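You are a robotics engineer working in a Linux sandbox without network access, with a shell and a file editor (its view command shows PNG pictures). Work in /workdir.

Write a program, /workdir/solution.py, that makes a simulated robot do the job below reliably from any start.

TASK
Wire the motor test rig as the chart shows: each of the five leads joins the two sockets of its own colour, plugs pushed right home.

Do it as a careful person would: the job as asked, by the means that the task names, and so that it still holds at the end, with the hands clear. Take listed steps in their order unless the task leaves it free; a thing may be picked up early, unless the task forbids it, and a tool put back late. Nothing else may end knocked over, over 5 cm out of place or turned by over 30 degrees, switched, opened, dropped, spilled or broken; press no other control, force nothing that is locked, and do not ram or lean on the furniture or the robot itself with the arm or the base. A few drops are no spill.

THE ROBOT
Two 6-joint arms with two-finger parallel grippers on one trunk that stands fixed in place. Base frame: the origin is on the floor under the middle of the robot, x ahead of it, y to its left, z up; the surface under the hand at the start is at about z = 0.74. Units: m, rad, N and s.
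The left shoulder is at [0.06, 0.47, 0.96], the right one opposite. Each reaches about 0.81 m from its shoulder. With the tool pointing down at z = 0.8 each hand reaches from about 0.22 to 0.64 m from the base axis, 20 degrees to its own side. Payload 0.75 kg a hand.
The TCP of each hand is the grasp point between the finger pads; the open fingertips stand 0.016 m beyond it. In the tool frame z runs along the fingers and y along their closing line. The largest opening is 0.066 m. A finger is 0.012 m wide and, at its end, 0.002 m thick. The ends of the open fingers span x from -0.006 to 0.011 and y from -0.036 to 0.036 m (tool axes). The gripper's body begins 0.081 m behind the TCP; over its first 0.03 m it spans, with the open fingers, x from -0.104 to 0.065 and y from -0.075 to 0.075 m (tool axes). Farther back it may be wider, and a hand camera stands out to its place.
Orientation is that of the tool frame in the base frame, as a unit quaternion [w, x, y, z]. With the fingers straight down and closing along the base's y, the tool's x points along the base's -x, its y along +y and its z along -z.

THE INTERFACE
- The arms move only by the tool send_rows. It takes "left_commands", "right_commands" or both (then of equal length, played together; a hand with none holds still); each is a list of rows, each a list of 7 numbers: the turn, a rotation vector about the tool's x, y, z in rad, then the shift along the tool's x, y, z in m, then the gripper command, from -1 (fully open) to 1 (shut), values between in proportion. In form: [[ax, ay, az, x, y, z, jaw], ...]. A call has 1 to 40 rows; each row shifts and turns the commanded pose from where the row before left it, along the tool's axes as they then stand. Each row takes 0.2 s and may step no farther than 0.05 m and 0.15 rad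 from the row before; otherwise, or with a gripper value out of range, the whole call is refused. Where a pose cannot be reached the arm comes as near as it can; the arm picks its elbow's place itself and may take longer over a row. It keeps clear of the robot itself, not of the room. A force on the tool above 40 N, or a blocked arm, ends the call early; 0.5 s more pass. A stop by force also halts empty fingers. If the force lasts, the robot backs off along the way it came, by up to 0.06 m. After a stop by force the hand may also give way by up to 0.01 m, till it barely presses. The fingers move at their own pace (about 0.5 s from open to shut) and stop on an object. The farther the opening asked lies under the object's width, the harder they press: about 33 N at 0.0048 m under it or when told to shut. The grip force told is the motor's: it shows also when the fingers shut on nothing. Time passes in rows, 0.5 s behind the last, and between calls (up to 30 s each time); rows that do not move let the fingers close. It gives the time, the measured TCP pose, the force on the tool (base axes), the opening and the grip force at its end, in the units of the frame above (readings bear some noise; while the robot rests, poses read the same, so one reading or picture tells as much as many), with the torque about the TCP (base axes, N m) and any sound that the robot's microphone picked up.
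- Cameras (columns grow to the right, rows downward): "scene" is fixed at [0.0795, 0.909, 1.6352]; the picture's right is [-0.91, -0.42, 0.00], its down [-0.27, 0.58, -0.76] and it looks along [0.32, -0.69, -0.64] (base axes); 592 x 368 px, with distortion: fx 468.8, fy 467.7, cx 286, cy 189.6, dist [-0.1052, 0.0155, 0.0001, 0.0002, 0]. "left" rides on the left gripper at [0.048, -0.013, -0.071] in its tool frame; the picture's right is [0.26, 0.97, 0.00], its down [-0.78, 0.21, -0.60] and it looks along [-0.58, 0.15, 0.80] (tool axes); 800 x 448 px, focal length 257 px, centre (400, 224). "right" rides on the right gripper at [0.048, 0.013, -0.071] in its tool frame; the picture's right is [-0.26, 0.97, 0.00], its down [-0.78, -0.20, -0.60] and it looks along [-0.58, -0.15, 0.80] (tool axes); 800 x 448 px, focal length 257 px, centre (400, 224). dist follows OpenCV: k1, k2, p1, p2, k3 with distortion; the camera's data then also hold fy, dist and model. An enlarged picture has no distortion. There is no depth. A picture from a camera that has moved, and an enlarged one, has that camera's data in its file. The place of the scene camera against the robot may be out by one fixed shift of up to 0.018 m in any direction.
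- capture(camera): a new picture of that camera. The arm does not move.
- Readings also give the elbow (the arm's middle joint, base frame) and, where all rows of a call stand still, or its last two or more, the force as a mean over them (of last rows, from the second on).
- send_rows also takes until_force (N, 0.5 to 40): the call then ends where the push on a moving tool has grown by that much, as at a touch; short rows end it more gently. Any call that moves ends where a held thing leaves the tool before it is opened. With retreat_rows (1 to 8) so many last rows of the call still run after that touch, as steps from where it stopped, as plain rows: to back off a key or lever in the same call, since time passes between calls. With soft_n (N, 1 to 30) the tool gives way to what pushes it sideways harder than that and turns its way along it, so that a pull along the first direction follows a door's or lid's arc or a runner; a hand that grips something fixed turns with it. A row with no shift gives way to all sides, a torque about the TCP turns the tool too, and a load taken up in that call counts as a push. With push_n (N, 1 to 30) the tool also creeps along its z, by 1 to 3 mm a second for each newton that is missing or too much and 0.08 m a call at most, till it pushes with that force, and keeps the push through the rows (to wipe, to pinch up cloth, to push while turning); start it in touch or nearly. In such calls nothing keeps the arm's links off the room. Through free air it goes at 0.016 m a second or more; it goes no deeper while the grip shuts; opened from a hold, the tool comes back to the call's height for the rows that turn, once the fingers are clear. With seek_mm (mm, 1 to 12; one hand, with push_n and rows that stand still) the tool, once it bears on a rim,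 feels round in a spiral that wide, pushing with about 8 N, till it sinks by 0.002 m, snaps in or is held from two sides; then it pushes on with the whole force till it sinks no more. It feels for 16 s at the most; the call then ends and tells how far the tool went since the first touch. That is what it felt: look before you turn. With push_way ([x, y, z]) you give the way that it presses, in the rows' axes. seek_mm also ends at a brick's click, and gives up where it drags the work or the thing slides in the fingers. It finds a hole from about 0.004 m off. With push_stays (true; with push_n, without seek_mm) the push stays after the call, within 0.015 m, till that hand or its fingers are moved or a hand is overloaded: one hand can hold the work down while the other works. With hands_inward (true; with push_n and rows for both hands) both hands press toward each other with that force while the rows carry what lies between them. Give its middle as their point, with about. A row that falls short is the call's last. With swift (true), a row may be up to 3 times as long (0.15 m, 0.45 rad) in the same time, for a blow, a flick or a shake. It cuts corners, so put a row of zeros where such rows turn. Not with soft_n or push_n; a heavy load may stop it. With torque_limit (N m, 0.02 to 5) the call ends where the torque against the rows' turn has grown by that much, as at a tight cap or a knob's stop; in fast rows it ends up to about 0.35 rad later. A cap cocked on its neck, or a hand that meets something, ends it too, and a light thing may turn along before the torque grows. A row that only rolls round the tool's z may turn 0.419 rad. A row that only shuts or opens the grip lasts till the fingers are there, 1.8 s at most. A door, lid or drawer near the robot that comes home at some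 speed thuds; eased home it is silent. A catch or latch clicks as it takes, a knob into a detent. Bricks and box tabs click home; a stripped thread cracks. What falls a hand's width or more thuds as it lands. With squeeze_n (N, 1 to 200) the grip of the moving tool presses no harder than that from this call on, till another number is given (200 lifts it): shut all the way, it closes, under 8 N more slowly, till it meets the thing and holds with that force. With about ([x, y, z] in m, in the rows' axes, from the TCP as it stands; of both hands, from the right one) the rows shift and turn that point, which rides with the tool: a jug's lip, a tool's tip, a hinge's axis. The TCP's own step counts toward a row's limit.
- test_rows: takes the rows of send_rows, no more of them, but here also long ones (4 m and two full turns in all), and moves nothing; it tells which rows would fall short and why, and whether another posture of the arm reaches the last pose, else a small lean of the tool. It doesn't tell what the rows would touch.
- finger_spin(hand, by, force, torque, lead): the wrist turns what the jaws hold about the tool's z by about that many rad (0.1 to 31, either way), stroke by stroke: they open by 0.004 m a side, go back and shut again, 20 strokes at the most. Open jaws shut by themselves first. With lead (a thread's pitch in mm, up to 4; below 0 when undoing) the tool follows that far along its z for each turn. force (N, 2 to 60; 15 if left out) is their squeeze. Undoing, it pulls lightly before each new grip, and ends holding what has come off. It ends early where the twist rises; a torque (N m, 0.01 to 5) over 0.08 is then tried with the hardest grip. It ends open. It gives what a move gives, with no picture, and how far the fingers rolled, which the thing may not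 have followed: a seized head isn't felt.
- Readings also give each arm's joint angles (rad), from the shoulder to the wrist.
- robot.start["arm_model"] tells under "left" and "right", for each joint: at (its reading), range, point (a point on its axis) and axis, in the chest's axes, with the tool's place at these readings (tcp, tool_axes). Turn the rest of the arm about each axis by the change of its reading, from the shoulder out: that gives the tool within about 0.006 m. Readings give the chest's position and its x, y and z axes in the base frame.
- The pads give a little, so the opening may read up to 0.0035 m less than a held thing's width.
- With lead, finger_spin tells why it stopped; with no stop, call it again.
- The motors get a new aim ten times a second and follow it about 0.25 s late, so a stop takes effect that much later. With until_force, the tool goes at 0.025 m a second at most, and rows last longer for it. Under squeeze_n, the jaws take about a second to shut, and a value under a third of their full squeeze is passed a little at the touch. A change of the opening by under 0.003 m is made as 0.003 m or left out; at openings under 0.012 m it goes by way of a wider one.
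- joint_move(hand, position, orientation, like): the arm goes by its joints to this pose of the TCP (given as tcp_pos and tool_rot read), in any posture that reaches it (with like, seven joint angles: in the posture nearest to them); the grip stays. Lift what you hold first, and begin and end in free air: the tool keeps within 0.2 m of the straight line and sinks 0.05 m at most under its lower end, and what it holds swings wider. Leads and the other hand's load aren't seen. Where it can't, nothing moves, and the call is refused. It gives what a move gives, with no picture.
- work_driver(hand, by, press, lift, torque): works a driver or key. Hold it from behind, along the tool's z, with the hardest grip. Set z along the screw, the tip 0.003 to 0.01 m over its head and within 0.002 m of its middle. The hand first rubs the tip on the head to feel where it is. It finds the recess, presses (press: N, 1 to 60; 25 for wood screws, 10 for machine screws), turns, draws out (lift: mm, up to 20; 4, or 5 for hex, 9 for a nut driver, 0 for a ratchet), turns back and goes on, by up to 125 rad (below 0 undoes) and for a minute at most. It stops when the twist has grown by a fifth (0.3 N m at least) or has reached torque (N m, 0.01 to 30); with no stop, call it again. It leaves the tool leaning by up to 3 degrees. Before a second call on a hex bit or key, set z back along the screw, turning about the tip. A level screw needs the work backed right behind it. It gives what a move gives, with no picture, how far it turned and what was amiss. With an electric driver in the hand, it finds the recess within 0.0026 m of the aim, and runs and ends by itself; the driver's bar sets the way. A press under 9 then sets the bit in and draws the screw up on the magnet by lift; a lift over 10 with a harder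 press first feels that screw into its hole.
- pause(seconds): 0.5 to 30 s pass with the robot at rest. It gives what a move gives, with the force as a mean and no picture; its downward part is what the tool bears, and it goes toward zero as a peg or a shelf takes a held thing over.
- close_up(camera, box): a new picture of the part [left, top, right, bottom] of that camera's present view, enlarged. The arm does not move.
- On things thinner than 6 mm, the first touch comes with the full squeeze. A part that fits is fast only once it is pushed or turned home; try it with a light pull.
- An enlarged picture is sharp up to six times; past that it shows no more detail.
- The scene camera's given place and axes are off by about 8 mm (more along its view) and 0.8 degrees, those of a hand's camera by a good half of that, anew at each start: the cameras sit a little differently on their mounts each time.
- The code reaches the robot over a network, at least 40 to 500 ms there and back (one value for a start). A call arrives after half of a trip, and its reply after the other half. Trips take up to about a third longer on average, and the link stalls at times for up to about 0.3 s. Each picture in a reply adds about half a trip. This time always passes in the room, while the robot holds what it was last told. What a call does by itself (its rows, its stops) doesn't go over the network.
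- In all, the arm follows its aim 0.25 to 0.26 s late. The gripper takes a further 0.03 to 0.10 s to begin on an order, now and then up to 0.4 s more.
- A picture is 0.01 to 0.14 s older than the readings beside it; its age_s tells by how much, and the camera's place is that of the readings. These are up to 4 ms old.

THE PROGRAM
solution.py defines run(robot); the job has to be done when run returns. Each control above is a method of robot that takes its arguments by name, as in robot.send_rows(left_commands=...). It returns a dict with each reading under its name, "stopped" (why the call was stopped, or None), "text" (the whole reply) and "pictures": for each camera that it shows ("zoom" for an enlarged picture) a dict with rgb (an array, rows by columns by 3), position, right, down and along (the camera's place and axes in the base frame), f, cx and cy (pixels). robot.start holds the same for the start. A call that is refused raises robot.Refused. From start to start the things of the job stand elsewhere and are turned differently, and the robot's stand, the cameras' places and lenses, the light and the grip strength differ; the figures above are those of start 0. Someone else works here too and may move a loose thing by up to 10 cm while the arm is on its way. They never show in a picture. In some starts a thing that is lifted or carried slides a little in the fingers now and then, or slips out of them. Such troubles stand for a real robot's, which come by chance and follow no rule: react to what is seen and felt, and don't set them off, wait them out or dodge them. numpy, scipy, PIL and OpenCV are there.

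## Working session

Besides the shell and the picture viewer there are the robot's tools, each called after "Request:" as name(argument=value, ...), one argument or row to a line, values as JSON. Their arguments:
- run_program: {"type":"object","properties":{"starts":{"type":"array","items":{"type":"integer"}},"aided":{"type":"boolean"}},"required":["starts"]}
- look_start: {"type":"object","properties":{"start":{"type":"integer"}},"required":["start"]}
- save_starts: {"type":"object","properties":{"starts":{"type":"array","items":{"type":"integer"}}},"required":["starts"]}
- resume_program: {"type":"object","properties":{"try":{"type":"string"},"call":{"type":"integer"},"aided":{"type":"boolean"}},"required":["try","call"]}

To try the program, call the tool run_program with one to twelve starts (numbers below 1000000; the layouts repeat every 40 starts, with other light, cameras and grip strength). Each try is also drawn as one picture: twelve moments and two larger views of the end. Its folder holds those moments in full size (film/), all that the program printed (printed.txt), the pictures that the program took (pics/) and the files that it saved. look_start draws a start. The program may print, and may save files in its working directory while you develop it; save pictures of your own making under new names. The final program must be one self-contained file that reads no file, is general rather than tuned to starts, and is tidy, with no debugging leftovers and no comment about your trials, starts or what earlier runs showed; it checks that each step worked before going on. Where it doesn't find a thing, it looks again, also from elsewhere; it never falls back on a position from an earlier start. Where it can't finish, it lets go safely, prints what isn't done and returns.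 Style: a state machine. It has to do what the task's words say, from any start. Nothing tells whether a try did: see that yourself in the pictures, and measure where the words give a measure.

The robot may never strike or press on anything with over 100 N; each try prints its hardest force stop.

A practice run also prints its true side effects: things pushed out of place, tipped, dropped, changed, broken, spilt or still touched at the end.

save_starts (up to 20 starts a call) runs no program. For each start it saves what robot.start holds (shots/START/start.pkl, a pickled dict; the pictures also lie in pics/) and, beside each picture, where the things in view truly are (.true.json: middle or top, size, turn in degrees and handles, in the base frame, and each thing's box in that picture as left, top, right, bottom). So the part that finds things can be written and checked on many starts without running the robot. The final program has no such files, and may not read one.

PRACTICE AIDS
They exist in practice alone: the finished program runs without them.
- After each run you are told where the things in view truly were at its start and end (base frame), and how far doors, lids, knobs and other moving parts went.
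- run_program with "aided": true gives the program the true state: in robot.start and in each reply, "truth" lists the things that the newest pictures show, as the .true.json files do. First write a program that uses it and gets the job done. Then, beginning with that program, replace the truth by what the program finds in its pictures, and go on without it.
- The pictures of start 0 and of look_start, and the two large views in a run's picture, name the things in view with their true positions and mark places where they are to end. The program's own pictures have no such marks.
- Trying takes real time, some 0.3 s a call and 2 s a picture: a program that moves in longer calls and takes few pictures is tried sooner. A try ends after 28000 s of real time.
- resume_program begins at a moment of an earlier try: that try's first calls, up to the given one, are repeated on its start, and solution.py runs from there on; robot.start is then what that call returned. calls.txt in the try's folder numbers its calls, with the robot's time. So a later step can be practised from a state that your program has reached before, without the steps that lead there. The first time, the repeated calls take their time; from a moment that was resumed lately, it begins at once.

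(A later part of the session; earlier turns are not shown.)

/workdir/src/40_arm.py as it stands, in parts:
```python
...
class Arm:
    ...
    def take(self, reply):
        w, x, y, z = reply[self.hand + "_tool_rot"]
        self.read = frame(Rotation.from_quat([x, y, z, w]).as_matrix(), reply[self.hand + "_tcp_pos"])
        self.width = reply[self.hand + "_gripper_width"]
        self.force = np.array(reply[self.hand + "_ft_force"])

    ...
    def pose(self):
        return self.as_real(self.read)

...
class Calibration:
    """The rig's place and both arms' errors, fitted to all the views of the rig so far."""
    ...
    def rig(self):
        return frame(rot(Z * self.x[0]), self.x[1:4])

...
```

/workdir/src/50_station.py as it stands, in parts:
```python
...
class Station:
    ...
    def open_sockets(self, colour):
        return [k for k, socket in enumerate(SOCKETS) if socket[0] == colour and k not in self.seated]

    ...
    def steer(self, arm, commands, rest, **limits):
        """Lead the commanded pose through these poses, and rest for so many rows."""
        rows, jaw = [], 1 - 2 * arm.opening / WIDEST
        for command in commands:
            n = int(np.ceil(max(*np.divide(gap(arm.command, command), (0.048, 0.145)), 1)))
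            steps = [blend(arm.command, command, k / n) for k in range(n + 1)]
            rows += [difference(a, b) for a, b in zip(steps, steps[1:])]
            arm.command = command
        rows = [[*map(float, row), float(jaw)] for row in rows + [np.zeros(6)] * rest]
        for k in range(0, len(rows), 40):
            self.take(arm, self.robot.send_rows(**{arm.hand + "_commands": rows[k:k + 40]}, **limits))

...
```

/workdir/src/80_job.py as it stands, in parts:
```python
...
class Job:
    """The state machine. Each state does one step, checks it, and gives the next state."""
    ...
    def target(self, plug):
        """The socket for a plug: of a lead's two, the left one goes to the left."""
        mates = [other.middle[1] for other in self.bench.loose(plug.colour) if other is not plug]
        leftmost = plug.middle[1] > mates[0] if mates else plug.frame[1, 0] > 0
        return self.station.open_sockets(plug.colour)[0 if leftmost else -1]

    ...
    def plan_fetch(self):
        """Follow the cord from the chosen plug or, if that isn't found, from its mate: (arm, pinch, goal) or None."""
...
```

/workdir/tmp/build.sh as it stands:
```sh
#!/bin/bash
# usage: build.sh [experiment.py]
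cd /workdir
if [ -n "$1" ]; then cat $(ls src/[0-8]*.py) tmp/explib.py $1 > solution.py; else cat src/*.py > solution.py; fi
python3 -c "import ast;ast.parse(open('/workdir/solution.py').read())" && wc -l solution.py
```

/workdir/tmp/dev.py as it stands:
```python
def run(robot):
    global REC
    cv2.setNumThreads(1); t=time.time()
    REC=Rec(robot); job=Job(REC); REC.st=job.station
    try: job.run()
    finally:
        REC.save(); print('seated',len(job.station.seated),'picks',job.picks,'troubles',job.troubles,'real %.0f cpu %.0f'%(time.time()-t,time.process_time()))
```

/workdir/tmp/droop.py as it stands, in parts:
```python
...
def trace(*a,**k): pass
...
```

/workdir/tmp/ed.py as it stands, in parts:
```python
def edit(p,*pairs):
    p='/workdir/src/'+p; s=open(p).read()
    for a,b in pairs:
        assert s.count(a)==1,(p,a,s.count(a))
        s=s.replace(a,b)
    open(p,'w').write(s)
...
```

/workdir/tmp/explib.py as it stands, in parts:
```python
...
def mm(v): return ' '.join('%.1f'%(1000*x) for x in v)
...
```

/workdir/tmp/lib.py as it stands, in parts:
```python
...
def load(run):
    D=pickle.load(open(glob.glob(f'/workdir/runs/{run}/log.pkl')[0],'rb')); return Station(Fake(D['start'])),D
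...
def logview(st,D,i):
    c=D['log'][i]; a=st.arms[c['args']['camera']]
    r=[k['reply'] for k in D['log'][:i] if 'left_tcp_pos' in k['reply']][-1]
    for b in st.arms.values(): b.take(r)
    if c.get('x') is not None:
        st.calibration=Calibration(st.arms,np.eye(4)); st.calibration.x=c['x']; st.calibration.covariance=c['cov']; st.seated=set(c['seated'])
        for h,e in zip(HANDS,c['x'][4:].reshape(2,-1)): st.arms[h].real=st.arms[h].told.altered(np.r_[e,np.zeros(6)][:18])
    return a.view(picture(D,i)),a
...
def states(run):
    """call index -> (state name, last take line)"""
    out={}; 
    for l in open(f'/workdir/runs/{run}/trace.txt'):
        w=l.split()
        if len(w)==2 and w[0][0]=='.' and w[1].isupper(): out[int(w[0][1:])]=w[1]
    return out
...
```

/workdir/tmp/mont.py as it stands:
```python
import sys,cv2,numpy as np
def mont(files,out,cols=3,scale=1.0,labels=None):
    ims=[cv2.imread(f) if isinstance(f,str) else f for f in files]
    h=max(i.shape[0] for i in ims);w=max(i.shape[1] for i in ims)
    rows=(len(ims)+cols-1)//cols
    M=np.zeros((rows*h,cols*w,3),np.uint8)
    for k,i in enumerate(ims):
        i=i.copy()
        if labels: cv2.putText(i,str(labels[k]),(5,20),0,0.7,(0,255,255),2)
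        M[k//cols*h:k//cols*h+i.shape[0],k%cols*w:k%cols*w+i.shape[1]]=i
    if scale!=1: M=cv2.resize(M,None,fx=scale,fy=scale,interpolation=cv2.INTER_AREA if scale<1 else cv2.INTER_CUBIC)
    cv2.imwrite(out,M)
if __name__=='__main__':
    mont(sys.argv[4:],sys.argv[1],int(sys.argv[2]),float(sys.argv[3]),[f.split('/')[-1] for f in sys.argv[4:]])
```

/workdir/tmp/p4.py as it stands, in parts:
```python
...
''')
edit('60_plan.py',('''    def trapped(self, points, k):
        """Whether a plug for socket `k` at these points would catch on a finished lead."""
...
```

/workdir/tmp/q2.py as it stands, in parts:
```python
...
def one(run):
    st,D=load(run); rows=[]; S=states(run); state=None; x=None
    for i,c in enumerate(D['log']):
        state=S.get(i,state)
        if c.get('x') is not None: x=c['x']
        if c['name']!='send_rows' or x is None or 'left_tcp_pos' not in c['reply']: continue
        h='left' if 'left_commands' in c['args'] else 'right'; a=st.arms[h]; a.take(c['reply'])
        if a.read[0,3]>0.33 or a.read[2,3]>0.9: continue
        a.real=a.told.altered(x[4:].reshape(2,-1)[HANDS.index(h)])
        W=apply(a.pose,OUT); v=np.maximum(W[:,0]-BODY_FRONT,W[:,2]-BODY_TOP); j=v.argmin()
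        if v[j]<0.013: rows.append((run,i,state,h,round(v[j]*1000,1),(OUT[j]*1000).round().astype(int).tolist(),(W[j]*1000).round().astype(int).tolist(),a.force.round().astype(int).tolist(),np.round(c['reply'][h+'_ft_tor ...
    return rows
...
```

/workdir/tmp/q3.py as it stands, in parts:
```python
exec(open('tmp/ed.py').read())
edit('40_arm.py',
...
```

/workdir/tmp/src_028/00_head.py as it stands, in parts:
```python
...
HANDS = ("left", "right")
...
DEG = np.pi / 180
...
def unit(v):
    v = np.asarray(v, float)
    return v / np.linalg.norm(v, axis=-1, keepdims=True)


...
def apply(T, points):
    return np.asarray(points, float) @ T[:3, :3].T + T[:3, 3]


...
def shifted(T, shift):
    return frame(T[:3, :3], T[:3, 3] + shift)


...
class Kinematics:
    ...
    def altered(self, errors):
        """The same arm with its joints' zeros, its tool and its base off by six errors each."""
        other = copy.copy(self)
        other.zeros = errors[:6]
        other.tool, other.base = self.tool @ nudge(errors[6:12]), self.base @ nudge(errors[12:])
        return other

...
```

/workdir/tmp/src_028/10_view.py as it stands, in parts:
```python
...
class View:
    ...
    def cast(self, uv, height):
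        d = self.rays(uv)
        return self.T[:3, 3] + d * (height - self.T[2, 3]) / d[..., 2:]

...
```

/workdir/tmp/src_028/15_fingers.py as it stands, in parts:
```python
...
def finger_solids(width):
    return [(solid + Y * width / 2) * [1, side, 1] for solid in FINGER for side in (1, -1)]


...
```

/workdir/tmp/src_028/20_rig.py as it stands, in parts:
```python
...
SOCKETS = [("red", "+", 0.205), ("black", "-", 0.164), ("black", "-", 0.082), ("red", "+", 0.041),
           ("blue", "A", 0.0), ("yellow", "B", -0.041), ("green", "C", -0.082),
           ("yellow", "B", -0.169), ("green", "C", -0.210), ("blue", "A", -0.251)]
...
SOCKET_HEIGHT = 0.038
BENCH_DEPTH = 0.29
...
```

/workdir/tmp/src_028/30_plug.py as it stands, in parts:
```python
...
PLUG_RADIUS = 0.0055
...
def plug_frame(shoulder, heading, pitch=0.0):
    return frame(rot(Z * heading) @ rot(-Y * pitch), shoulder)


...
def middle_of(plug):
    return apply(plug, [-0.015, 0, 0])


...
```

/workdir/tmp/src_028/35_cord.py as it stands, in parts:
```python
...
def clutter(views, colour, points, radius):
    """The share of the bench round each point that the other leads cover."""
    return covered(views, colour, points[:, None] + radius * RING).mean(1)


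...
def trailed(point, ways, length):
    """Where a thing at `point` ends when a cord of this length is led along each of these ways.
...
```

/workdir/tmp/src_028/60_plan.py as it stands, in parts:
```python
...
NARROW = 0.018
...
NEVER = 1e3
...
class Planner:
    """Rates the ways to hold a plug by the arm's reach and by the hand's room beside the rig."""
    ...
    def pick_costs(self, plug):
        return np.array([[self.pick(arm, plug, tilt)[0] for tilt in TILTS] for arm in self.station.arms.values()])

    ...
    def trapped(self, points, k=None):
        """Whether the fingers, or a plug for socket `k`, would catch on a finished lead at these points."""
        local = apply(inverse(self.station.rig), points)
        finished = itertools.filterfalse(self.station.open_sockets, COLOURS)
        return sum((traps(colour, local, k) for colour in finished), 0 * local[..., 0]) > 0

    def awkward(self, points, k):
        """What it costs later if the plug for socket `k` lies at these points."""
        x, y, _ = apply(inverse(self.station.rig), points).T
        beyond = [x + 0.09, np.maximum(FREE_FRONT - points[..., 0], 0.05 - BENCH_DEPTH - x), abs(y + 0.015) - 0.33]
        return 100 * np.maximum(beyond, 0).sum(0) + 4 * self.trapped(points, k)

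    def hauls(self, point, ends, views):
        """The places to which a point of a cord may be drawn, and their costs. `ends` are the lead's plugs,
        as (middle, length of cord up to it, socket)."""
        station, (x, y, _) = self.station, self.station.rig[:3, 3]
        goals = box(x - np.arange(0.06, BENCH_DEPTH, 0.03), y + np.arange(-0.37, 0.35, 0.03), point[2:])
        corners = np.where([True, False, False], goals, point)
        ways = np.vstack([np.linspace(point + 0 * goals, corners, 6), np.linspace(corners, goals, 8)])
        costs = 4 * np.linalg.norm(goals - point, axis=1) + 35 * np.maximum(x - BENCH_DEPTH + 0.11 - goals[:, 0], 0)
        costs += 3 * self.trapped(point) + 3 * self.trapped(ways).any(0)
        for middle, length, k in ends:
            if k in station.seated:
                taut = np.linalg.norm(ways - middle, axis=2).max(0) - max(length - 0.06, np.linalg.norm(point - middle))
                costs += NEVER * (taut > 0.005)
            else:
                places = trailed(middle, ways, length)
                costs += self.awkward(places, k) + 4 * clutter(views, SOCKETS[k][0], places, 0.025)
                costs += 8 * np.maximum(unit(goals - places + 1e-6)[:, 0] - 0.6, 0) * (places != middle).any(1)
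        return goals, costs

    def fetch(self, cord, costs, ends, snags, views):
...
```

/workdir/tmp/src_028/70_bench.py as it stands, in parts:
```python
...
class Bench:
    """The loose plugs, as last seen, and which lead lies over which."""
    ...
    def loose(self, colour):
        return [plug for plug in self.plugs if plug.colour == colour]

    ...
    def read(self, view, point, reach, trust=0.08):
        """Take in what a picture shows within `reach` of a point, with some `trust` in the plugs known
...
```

```bash
cd /workdir && cat > tmp/hauls2.py <<'EOF'
exec(open('/workdir/tmp/lib.py').read())
H=pickle.load(open('/workdir/tmp/hauls.pkl','rb'))
cache={}
def station(run):
    if run not in cache:
        cache.clear()
        st,D=load(run); x=[c['x'] for c in D['log'] if c.get('x') is not None][-1]
        st.calibration=Calibration(st.arms,np.eye(4)); st.calibration.x=x
        for h,e in zip(HANDS,x[4:].reshape(2,-1)): st.arms[h].real=st.arms[h].told.altered(e)
        cache[run]=st
    return cache[run]
n=0; rows=[]
for h in H:
    if h['w']<0.0005 or not h['after'] or not os.path.exists('/workdir/runs/'+h['run']+'/log.pkl'): continue
    st=station(h['run']); P=Planner(st)
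    for a in h['after']:
        if any(np.linalg.norm(a[:2]-b[:2])<10 for b in h['before']): continue
        m=np.r_[a[:2]/1000,st.table+PLUG_RADIUS]; F=plug_frame(m,a[2]*DEG); F=shifted(F,m-middle_of(F))
        t=time.time(); c=P.pick_costs(F).min(); t=time.time()-t
        aw=float(P.awkward(m,0)); d=np.linalg.norm(a[:2]-h['g'])
        rows.append((d,c,aw,t))
        if c>7: print(h['run'],h['call'],h['col'],'pinch',h['p'],'goal',h['g'],'after',a,'dist',round(d),'pick',round(c,1),'awk',round(aw,1),'rigx',round(h['rig'][0]))
R=np.array(rows); print(len(R),'cramped',(R[:,1]>7).sum(),'near',(R[:,0]<100).sum(),'near cramped',((R[:,0]<100)&(R[:,1]>7)).sum(),'time',R[:,3].mean(),R[:,3].max())
EOF
python3 tmp/hauls2.py
```

```text
020_start29 637 green pinch [483.7 130.1] goal [485.7  -6.2] after [ 392.9  154.6 -179. ] dist 186 pick 8.0 awk 0.0 rigx 546
020_start44 890 blue pinch [ 273.  -173.6] goal [ 266.4 -280. ] after [ 210.7 -268.4 -174. ] dist 57 pick 8.3 awk 4.6 rigx 445
020_start50 296 blue pinch [ 324.6 -192.7] goal [ 342.2 -134. ] after [ 272.5 -209.5 -156. ] dist 103 pick 8.3 awk 0.0 rigx 497
020_start67 321 red pinch [ 419.9 -315.9] goal [ 271.2 -122.9] after [ 254.5 -121.8  171. ] dist 17 pick 8.0 awk 0.3 rigx 449
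021_start66 1717 blue pinch [ 208.6 -180.6] goal [205.8  17.8] after [197.8 -68.3   3. ] dist 86 pick 1000.0 awk 5.9 rigx 446
021_start67 728 red pinch [ 306.8 -163.3] goal [ 207.9 -366.5] after [ 223.8 -154.8   59. ] dist 212 pick 7.2 awk 3.3 rigx 449
021_start67 840 black pinch [210.4  85.8] goal [324.   22.4] after [240.9  60.3 176. ] dist 91 pick 8.0 awk 1.6 rigx 449
022_start107 342 blue pinch [211.4 -36.6] goal [ 324.3 -216.7] after [ 254.5 -193.7  177. ] dist 73 pick 8.0 awk 0.3 rigx 449
026_start107 539 red pinch [ 261. -300.] goal [ 265.1 -214.3] after [220.   -8.1  46. ] dist 211 pick 1000.0 awk 3.7 rigx 449
026_start107 711 red pinch [323.1 172.6] goal [363.7 233.8] after [316.7 227.8 160. ] dist 47 pick 8.7 awk 0.0 rigx 449
026_start44 261 green pinch [273.9 -24.8] goal [269.4  55.6] after [268.  63. 173.] dist 8 pick 8.0 awk 0.0 rigx 444
029_start4027 339 blue pinch [203.2 -73.3] goal [ 323.  -217.3] after [ 250.5 -250.8 -147. ] dist 80 pick 9.2 awk 0.7 rigx 448
029_start4027 724 red pinch [ 247.1 -144.1] goal [ 264.1 -394.3] after [ 198.8 -143.8   88. ] dist 259 pick 1000.0 awk 5.8 rigx 448
033_start106 311 blue pinch [265.3 103.5] goal [326.6  14.1] after [ 220.  -171.2 -136. ] dist 214 pick 10.3 awk 3.7 rigx 449
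033_start4027 705 red pinch [ 277.9 -319. ] goal [ 264.6 -243.3] after [224.6   0.1  53. ] dist 247 pick 1000.0 awk 3.2 rigx 447
512 cramped 15 near 245 near cramped 8 time 0.013746357522904873 0.05013108253479004
```

```bash
cd /workdir && cat > tmp/q4.py <<'EOF'
exec(open('tmp/ed.py').read())
edit('60_plan.py',
('''        costs = 4 * np.linalg.norm(goals - point, axis=1) + 35 * np.maximum(x - BENCH_DEPTH + 0.11 - goals[:, 0], 0)
''','''        brink = np.maximum(x - BENCH_DEPTH + 0.11 - goals[:, 0], 0)
        costs = 4 * np.linalg.norm(goals - point, axis=1) + 35 * brink
'''),
('''            if k in station.seated:
                taut = np.linalg.norm(ways - middle, axis=2).max(0) - max(length - 0.06, np.linalg.norm(point - middle))
                costs += NEVER * (taut > 0.005)
            else:
                places = trailed(middle, ways, length)
                costs += self.awkward(places, k) + 4 * clutter(views, SOCKETS[k][0], places, 0.025)
                costs += 8 * np.maximum(unit(goals - places + 1e-6)[:, 0] - 0.6, 0) * (places != middle).any(1)
        return goals, costs
''','''            apart = np.linalg.norm(ways - middle, axis=2)
            if k in station.seated:
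                costs += NEVER * (apart.max(0) > np.maximum(length - 0.06, apart[0]) + 0.005)
                continue
            # A short end goes along stiffly. A long one trails or, if it is pushed, buckles to any side.
            stiff = np.clip((0.13 - length) / 0.07, 0, 1)
            for share, places in ((stiff, middle + goals - point), (1 - stiff, trailed(middle, ways, length))):
                backward = np.maximum(unit(goals - places + 1e-6)[:, 0] - 0.6, 0) * (places != middle).any(1)
                crowded = clutter(views, SOCKETS[k][0], places, 0.025)
                costs += share * (self.awkward(places, k) + 4 * crowded + 8 * backward)
            pushed = (1 - stiff) * (apart[0] - apart.min(0))
            costs += 1300 * pushed * np.maximum(brink, x - BENCH_DEPTH + 0.11 - middle[0])
        return goals, costs
'''))
EOF
python3 tmp/q4.py
cat > tmp/replan.py <<'EOF'
exec(open('/workdir/tmp/lib.py').read())
from multiprocessing import Pool
def cases(run):
    L=[l.lstrip('.').split() for l in open(f'/workdir/runs/{run}/trace.txt')]
    for i,l in enumerate(L):
        if l[1]=='pinch':
            j=max(k for k in range(i) if L[k][1]=='fetch' and L[k][2]!='cost')
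            c=next(k for k in range(j,i) if L[k][1:3]==['fetch','cost'])
            yield L[j],int(L[c][0]),l,L[c]
def one(run):
    st,D=load(run); out=[]
    for head,end,pinch,cost in cases(run):
        idx=[i for i in range(int(head[0]),end) if D['log'][i]['name']=='close_up']
        job=Job.__new__(Job); job.station=st; job.bench=Bench(st); job.planner=Planner(st); job.colour=head[2]
        job.efforts=collections.Counter(); job.pinched=[]; job.efforts[job.colour]=1
        raw=[logview(st,D,i)[0] for i in idx]; st.seated=list(st.seated)
        it=iter(raw)
        def look_at(point,turn=0,scale=1,b=job.bench):
            v=next(it,None) or raw[-1]
            return b.read(v,v.cast([v.width/2,v.height/2],st.table),0.17)
        job.bench.look_at=look_at
        for v in raw: job.bench.read(v,v.cast([v.width/2,v.height/2],st.table),0.17)
        if head[3]=='None': job.plug=None; job.bench.plugs=[p for p in job.bench.plugs if p.colour!=job.colour]+sorted(job.bench.loose(job.colour),key=lambda p:-p.merit)[:len(st.open_sockets(job.colour))-1]
        else:
            m=np.array(head[3:5],float)/1000; c=[p for p in job.bench.loose(job.colour) if np.linalg.norm(p.middle[:2]-m)<0.02]
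            if not c: continue
            job.plug=c[0]; job.k=job.target(job.plug)
        try: plan=job.plan_fetch()
        except Exception as e: plan=None; print('ERR',run,head,e)
        s='%s %s %s was %s -> %s |'%(run,head[0],' '.join(head[2:]),' '.join(pinch[2:5]),' '.join(pinch[-2:]))
        out.append(s+(' now %s %s -> %s'%(plan[0].hand,mm(plan[1][:2,3]),mm(plan[2][:2,3])) if plan else ' none')+' plugs '+'; '.join(mm(p.middle[:2]) for p in job.bench.loose(job.colour))+' seated %d rig %s'%(len(st.seated),mm(st.rig[:2,3])))
    return out
if __name__=='__main__':
    runs=[os.path.basename(d) for g in sys.argv[1:] for d in sorted(glob.glob('/workdir/runs/'+g)) if os.path.exists(d+'/log.pkl')]
    with Pool(2) as P:
        for o in P.map(one,runs,1): print('\n'.join(o))
EOF
python3 tmp/replan.py 033_start4027 033_start106 033_start130
```

```text
033_start4027 56 blue 202.6 -235.3 was left 222.8 17.3 -> 359.3 235.1 | now left 213.0 -4.5 -> 359.4 235.0 plugs 202.6 -234.9; 221.0 94.3 seated 0 rig 447.4 -26.9
033_start4027 110 blue None was left 353.5 299.2 -> 326.8 237.8 | now left 354.0 298.0 -> 326.9 237.8 plugs 264.1 -1.5; 354.1 307.3 seated 0 rig 447.4 -26.9
033_start4027 186 black 403.8 -111.5 was right 383.8 -34.9 -> 297.9 -302.2 | now right 379.6 -23.8 -> 298.2 -272.3 plugs 405.1 -112.8 seated 1 rig 447.6 -27.0
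033_start4027 316 black None was right 333.8 -249.0 -> 233.7 85.8 | now right 330.8 -226.4 -> 267.4 143.8 plugs 287.3 -55.0 seated 3 rig 447.6 -27.1
033_start4027 370 black None was left 294.4 34.9 -> 391.8 -39.3 | now left 303.7 25.8 -> 331.0 -40.4 plugs 250.4 -21.7 seated 3 rig 447.6 -27.1
033_start4027 470 blue 218.2 -132.7 was right 239.8 -102.9 -> 262.9 -218.5 | now right 307.0 -40.7 -> 331.9 24.9 plugs 217.8 -132.6 seated 5 rig 447.5 -27.1
033_start4027 527 red 289.9 -115.9 was right 274.2 -60.7 -> 265.3 -392.9 | now right 274.2 -60.7 -> 265.3 -302.9 plugs 289.4 -115.6; 229.4 209.4 seated 6 rig 447.5 -27.2
033_start4027 595 black 345.0 -29.8 was right 344.7 -29.7 -> 294.9 26.9 | now right 344.5 -29.4 -> 294.9 26.9 plugs 344.4 -29.3 seated 7 rig 447.5 -27.1
033_start4027 667 red 288.4 -444.9 was right 268.5 -385.3 -> 264.9 -303.1 | now right 244.3 -154.8 -> 267.0 -6.4 plugs 288.6 -444.8; 239.6 -120.3 seated 8 rig 447.5 -27.1
033_start4027 690 red 297.4 -360.1 was right 277.9 -319.0 -> 264.6 -243.3 | now right 269.5 -310.4 -> 234.1 -273.8 plugs 297.6 -359.8; 233.0 -65.7 seated 8 rig 447.5 -27.1
033_start4027 725 red 294.7 -282.1 was right 260.6 -243.2 -> 263.9 -393.9 | now right 265.4 -246.9 -> 234.2 -333.7 plugs 294.3 -282.2; 224.7 0.7 seated 8 rig 447.5 -27.1
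033_start4027 752 red 305.1 -434.7 was right 217.7 -250.4 -> 206.7 -96.7 | now right 225.3 -168.0 -> 236.7 23.3 plugs 305.2 -434.3; 220.9 -124.4 seated 8 rig 447.5 -27.1
033_start106 105 yellow None was right 432.4 -205.3 -> 296.8 -369.8 | now right 433.2 -198.9 -> 297.0 -399.5 plugs 448.7 -317.2 seated 0 rig 449.0 -31.4
033_start106 268 black 348.9 -68.5 was left 393.3 194.6 -> 270.7 262.8 | now left 389.2 183.5 -> 270.4 233.0 plugs 349.8 -68.5; 403.4 256.2 seated 4 rig 448.8 -31.6
033_start106 296 blue 280.9 205.6 was left 265.3 103.5 -> 326.6 14.1 | now left 260.8 79.7 -> 358.3 43.6 plugs 280.5 204.9; 248.0 -121.8 seated 4 rig 448.8 -31.6
033_start106 334 blue 220.0 -171.2 was right 280.4 -111.2 -> 273.6 48.6 | now left 343.0 37.5 -> 358.3 193.6 plugs 220.2 -171.1; 321.4 116.1 seated 4 rig 448.8 -31.6
033_start106 439 blue None was left 201.9 -24.2 -> 327.9 168.5 | now left 203.9 -24.1 -> 324.1 169.4 plugs  seated 5 rig 448.8 -31.6
033_start106 492 black None was right 304.1 68.9 -> 268.6 -340.7 | now left 300.9 86.9 -> 388.6 163.6 plugs 287.0 323.4 seated 5 rig 448.8 -31.6
033_start106 531 red 440.9 -321.5 was right 319.5 -285.5 -> 204.1 -102.3 | now right 324.3 -283.2 -> 329.0 109.3 plugs 441.7 -321.0 seated 5 rig 448.8 -31.6
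033_start106 583 red None was right 211.6 -124.6 -> 391.4 -402.5 | none plugs  seated 5 rig 448.8 -31.6
033_start106 666 red 363.6 -259.7 was right 461.3 -369.1 -> 268.7 165.7 | now right 435.8 -362.8 -> 268.7 139.3 plugs 405.6 -291.1; 363.6 -258.6 seated 6 rig 448.7 -31.6
033_start106 759 red 309.2 83.5 was left 284.0 173.5 -> 302.1 262.1 | now left 279.6 164.6 -> 269.1 263.3 plugs 296.4 -1.9; 309.2 81.9 seated 8 rig 448.9 -31.5
033_start106 812 red 310.8 26.1 was left 274.8 78.1 -> 272.3 -105.1 | now left 266.9 97.2 -> 267.2 -106.0 plugs 310.8 25.4 seated 9 rig 449.0 -31.6
033_start106 831 red 324.7 -78.3 was right 300.9 -26.4 -> 271.4 52.6 | now right 305.7 -20.5 -> 271.4 52.6 plugs 325.7 -78.4 seated 9 rig 449.0 -31.6
033_start130 92 red 450.1 -169.6 was right 446.1 -101.4 -> 317.9 -397.9 | now left 448.3 50.1 -> 319.7 282.7 plugs 449.7 -170.3; 460.8 158.7 seated 1 rig 498.6 -32.7
033_start130 193 black None was left 395.5 -3.6 -> 408.3 166.4 | now left 394.8 1.7 -> 408.4 166.4 plugs 403.7 153.5 seated 2 rig 498.3 -32.7
033_start130 345 black 368.3 -63.7 was right 341.9 -27.9 -> 315.7 21.2 | now right 342.1 -27.9 -> 315.4 21.0 plugs 368.6 -64.5 seated 5 rig 498.4 -32.7
033_start130 488 red 373.2 -362.2 was right 320.7 -330.5 -> 286.7 -398.2 | now right 366.0 -239.0 -> 317.6 164.7 plugs 372.8 -362.2; 398.1 -76.2 seated 8 rig 498.5 -32.7
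033_start130 511 red 337.6 -432.0 was right 316.8 -271.4 -> 318.6 138.2 | now right 316.3 -271.4 -> 318.6 138.2 plugs 338.4 -432.1; 379.7 -148.0 seated 8 rig 498.5 -32.7
033_start130 532 red 374.8 24.8 was right 286.5 21.8 -> 318.8 -307.9 | now right 285.0 6.9 -> 286.3 -308.4 plugs 374.1 25.2; 322.1 -34.9 seated 8 rig 498.5 -32.7
033_start130 565 red 380.8 -310.5 was right 318.7 -304.1 -> 318.4 -107.5 | now left 282.5 -192.1 -> 317.2 169.7 plugs 380.1 -310.6; 366.4 -94.3 seated 8 rig 498.5 -32.7
033_start130 624 red 388.9 -74.4 was left 360.6 -9.5 -> 321.8 43.8 | now left 360.2 -9.5 -> 321.8 43.8 plugs 388.7 -74.6 seated 9 rig 498.5 -32.7
```

```bash
cd /workdir && cat > tmp/q5.py <<'EOF'
exec(open('tmp/ed.py').read())
edit('60_plan.py',('4 * self.trapped(points, k)\n','4 * self.trapped(points + 0.015 * X, k)\n'))
EOF
python3 tmp/q5.py; python3 tmp/replan.py 033_start4027 | tail -6
cat > tmp/desc2.py <<'EOF'
exec(open('/workdir/tmp/lib.py').read())
from multiprocessing import Pool
def one(run):
    st,D=load(run); S=states(run); state=None; x=None; seqs=[]; cur=[]
    for i,c in enumerate(D['log']):
        if i in S:
            if cur: seqs.append((run,start,state,cur))
            state=S[i]; cur=[]; start=i
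        if c.get('x') is not None: x=c['x']
        if c['name']!='send_rows' or x is None or 'left_tcp_pos' not in c['reply'] or state not in ('FETCH','TAKE'): continue
        h='left' if 'left_commands' in c['args'] else 'right'; a=st.arms[h]; a.take(c['reply'])
        a.real=a.told.altered(x[4:].reshape(2,-1)[HANDS.index(h)])
        rows=c['args'][h+'_commands']
        low=apply(a.pose,np.vstack(finger_solids(NARROW)))[:,2].min()-(x[3]-SOCKET_HEIGHT)
        cur.append((i,h,len(rows),rows[-1][6],low,a.force.copy(),a.width,a.pose[:3,3].copy(),np.arccos(-a.pose[2,2])/DEG))
    out=[]
    for run,start,state,cur in seqs:
        g=[k for k,c in enumerate(cur) if c[3]>0.99]
        if not g: continue
        g=g[0]; k=g
        while k>0 and cur[k-1][2]==2: k-=1
        out.append((run,start,state,cur[k:g+1]))
    return out
if __name__=='__main__':
    runs=[os.path.basename(d) for g in sys.argv[1:] for d in sorted(glob.glob('/workdir/runs/'+g)) if os.path.exists(d+'/log.pkl')]
    with Pool(2) as P: R=sum(P.map(one,runs,1),[])
    for state in ('FETCH','TAKE'):
        Q=[r for r in R if r[2]==state]
        print(state,len(Q),'steps',collections.Counter(len(r[3])-1 for r in Q),'maxF',np.percentile([max(np.linalg.norm(c[5]) for c in r[3]) for r in Q],[50,95,99,100]).round(),'low',np.percentile([r[3][-1][4]*1000 for r in Q],[50,95,100]).round(1),'empty',sum(r[3][-1][6]<0.0005 for r in Q))
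        for r in Q:
            F=[np.linalg.norm(c[5]) for c in r[3]]
            if r[3][-1][6]<0.0005 or max(F)>22 or r[3][-1][4]>0.003: print('  ',r[0],r[1],r[3][-1][1],(r[3][-1][7]*1000).round(),'tilt',round(r[3][-1][8]),'low',np.round([c[4]*1000 for c in r[3]]),'F',np.round(F),'Fz',np.round([c[5][2] for c in r[3]]),'w',r[3][-1][6])
EOF
python3 tmp/desc2.py '033_*';  python3 tmp/desc2.py '02[1-9]_*' | grep -v '^  '
```

```text
033_start4027 527 red 289.9 -115.9 was right 274.2 -60.7 -> 265.3 -392.9 | now left 242.9 106.5 -> 388.6 295.4 plugs 289.4 -115.6; 229.4 209.4 seated 6 rig 447.5 -27.2
033_start4027 595 black 345.0 -29.8 was right 344.7 -29.7 -> 294.9 26.9 | now right 344.5 -29.4 -> 294.9 26.9 plugs 344.4 -29.3 seated 7 rig 447.5 -27.1
033_start4027 667 red 288.4 -444.9 was right 268.5 -385.3 -> 264.9 -303.1 | now right 246.0 -166.7 -> 237.0 23.6 plugs 288.6 -444.8; 239.6 -120.3 seated 8 rig 447.5 -27.1
033_start4027 690 red 297.4 -360.1 was right 277.9 -319.0 -> 264.6 -243.3 | now right 269.5 -310.4 -> 234.1 -273.8 plugs 297.6 -359.8; 233.0 -65.7 seated 8 rig 447.5 -27.1
033_start4027 725 red 294.7 -282.1 was right 260.6 -243.2 -> 263.9 -393.9 | now right 265.4 -246.9 -> 234.2 -333.7 plugs 294.3 -282.2; 224.7 0.7 seated 8 rig 447.5 -27.1
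033_start4027 752 red 305.1 -434.7 was right 217.7 -250.4 -> 206.7 -96.7 | now right 225.3 -168.0 -> 266.7 -36.7 plugs 305.2 -434.3; 220.9 -124.4 seated 8 rig 447.5 -27.1
FETCH 58 steps Counter({7: 56, 6: 2}) maxF [10. 18. 20. 21.] low [-0.4  1.2  3.2] empty 3
   033_start106 759 left [285. 172. 759.] tilt 15 low [35. 23. 14.  8.  4.  2.  1.  1.] F [5. 5. 5. 4. 3. 5. 8. 7.] Fz [3. 3. 4. 3. 3. 5. 8. 7.] w 0.0
   033_start110 404 left [412.  38. 757.] tilt 16 low [34. 17. 11.  5.  0.  1.  0.  0.] F [ 4. 12. 12. 12. 13.  4.  5.  5.] Fz [3. 3. 3. 3. 3. 3. 5. 5.] w 0.0
   033_start110 423 left [382.  48. 757.] tilt 15 low [38. 23. 14.  6.  3. -0.  0.  0.] F [4. 5. 3. 6. 7. 9. 9. 9.] Fz [3. 3. 2. 2. 3. 5. 5. 6.] w 0.0
   033_start4027 595 right [346. -28. 760.] tilt 15 low [39. 25. 14.  9.  4.  4.  3.  3.] F [ 5.  3.  9. 10. 10.  8.  9.  7.] Fz [4. 3. 3. 4. 4. 4. 7. 6.] w 0.0097
TAKE 82 steps Counter({5: 81, 4: 1}) maxF [12. 18. 20. 21.] low [-0.6  0.7  2.2] empty 1
   033_start110 357 left [348. 238. 762.] tilt 23 low [20. 11.  5.  4.  2.] F [ 3.  3.  6. 14. 11.] Fz [ 2.  3.  6. 13. 10.] w 0.0
FETCH 237 steps Counter({6: 237}) maxF [10. 17. 19. 22.] low [-0.2  0.9  2.5] empty 19
TAKE 556 steps Counter({4: 556}) maxF [12. 18. 21. 35.] low [-0.6  0.4  4.2] empty 0
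```

```bash
cd /workdir && tmp/build.sh tmp/dev.py
```

```text
2049 solution.py
```

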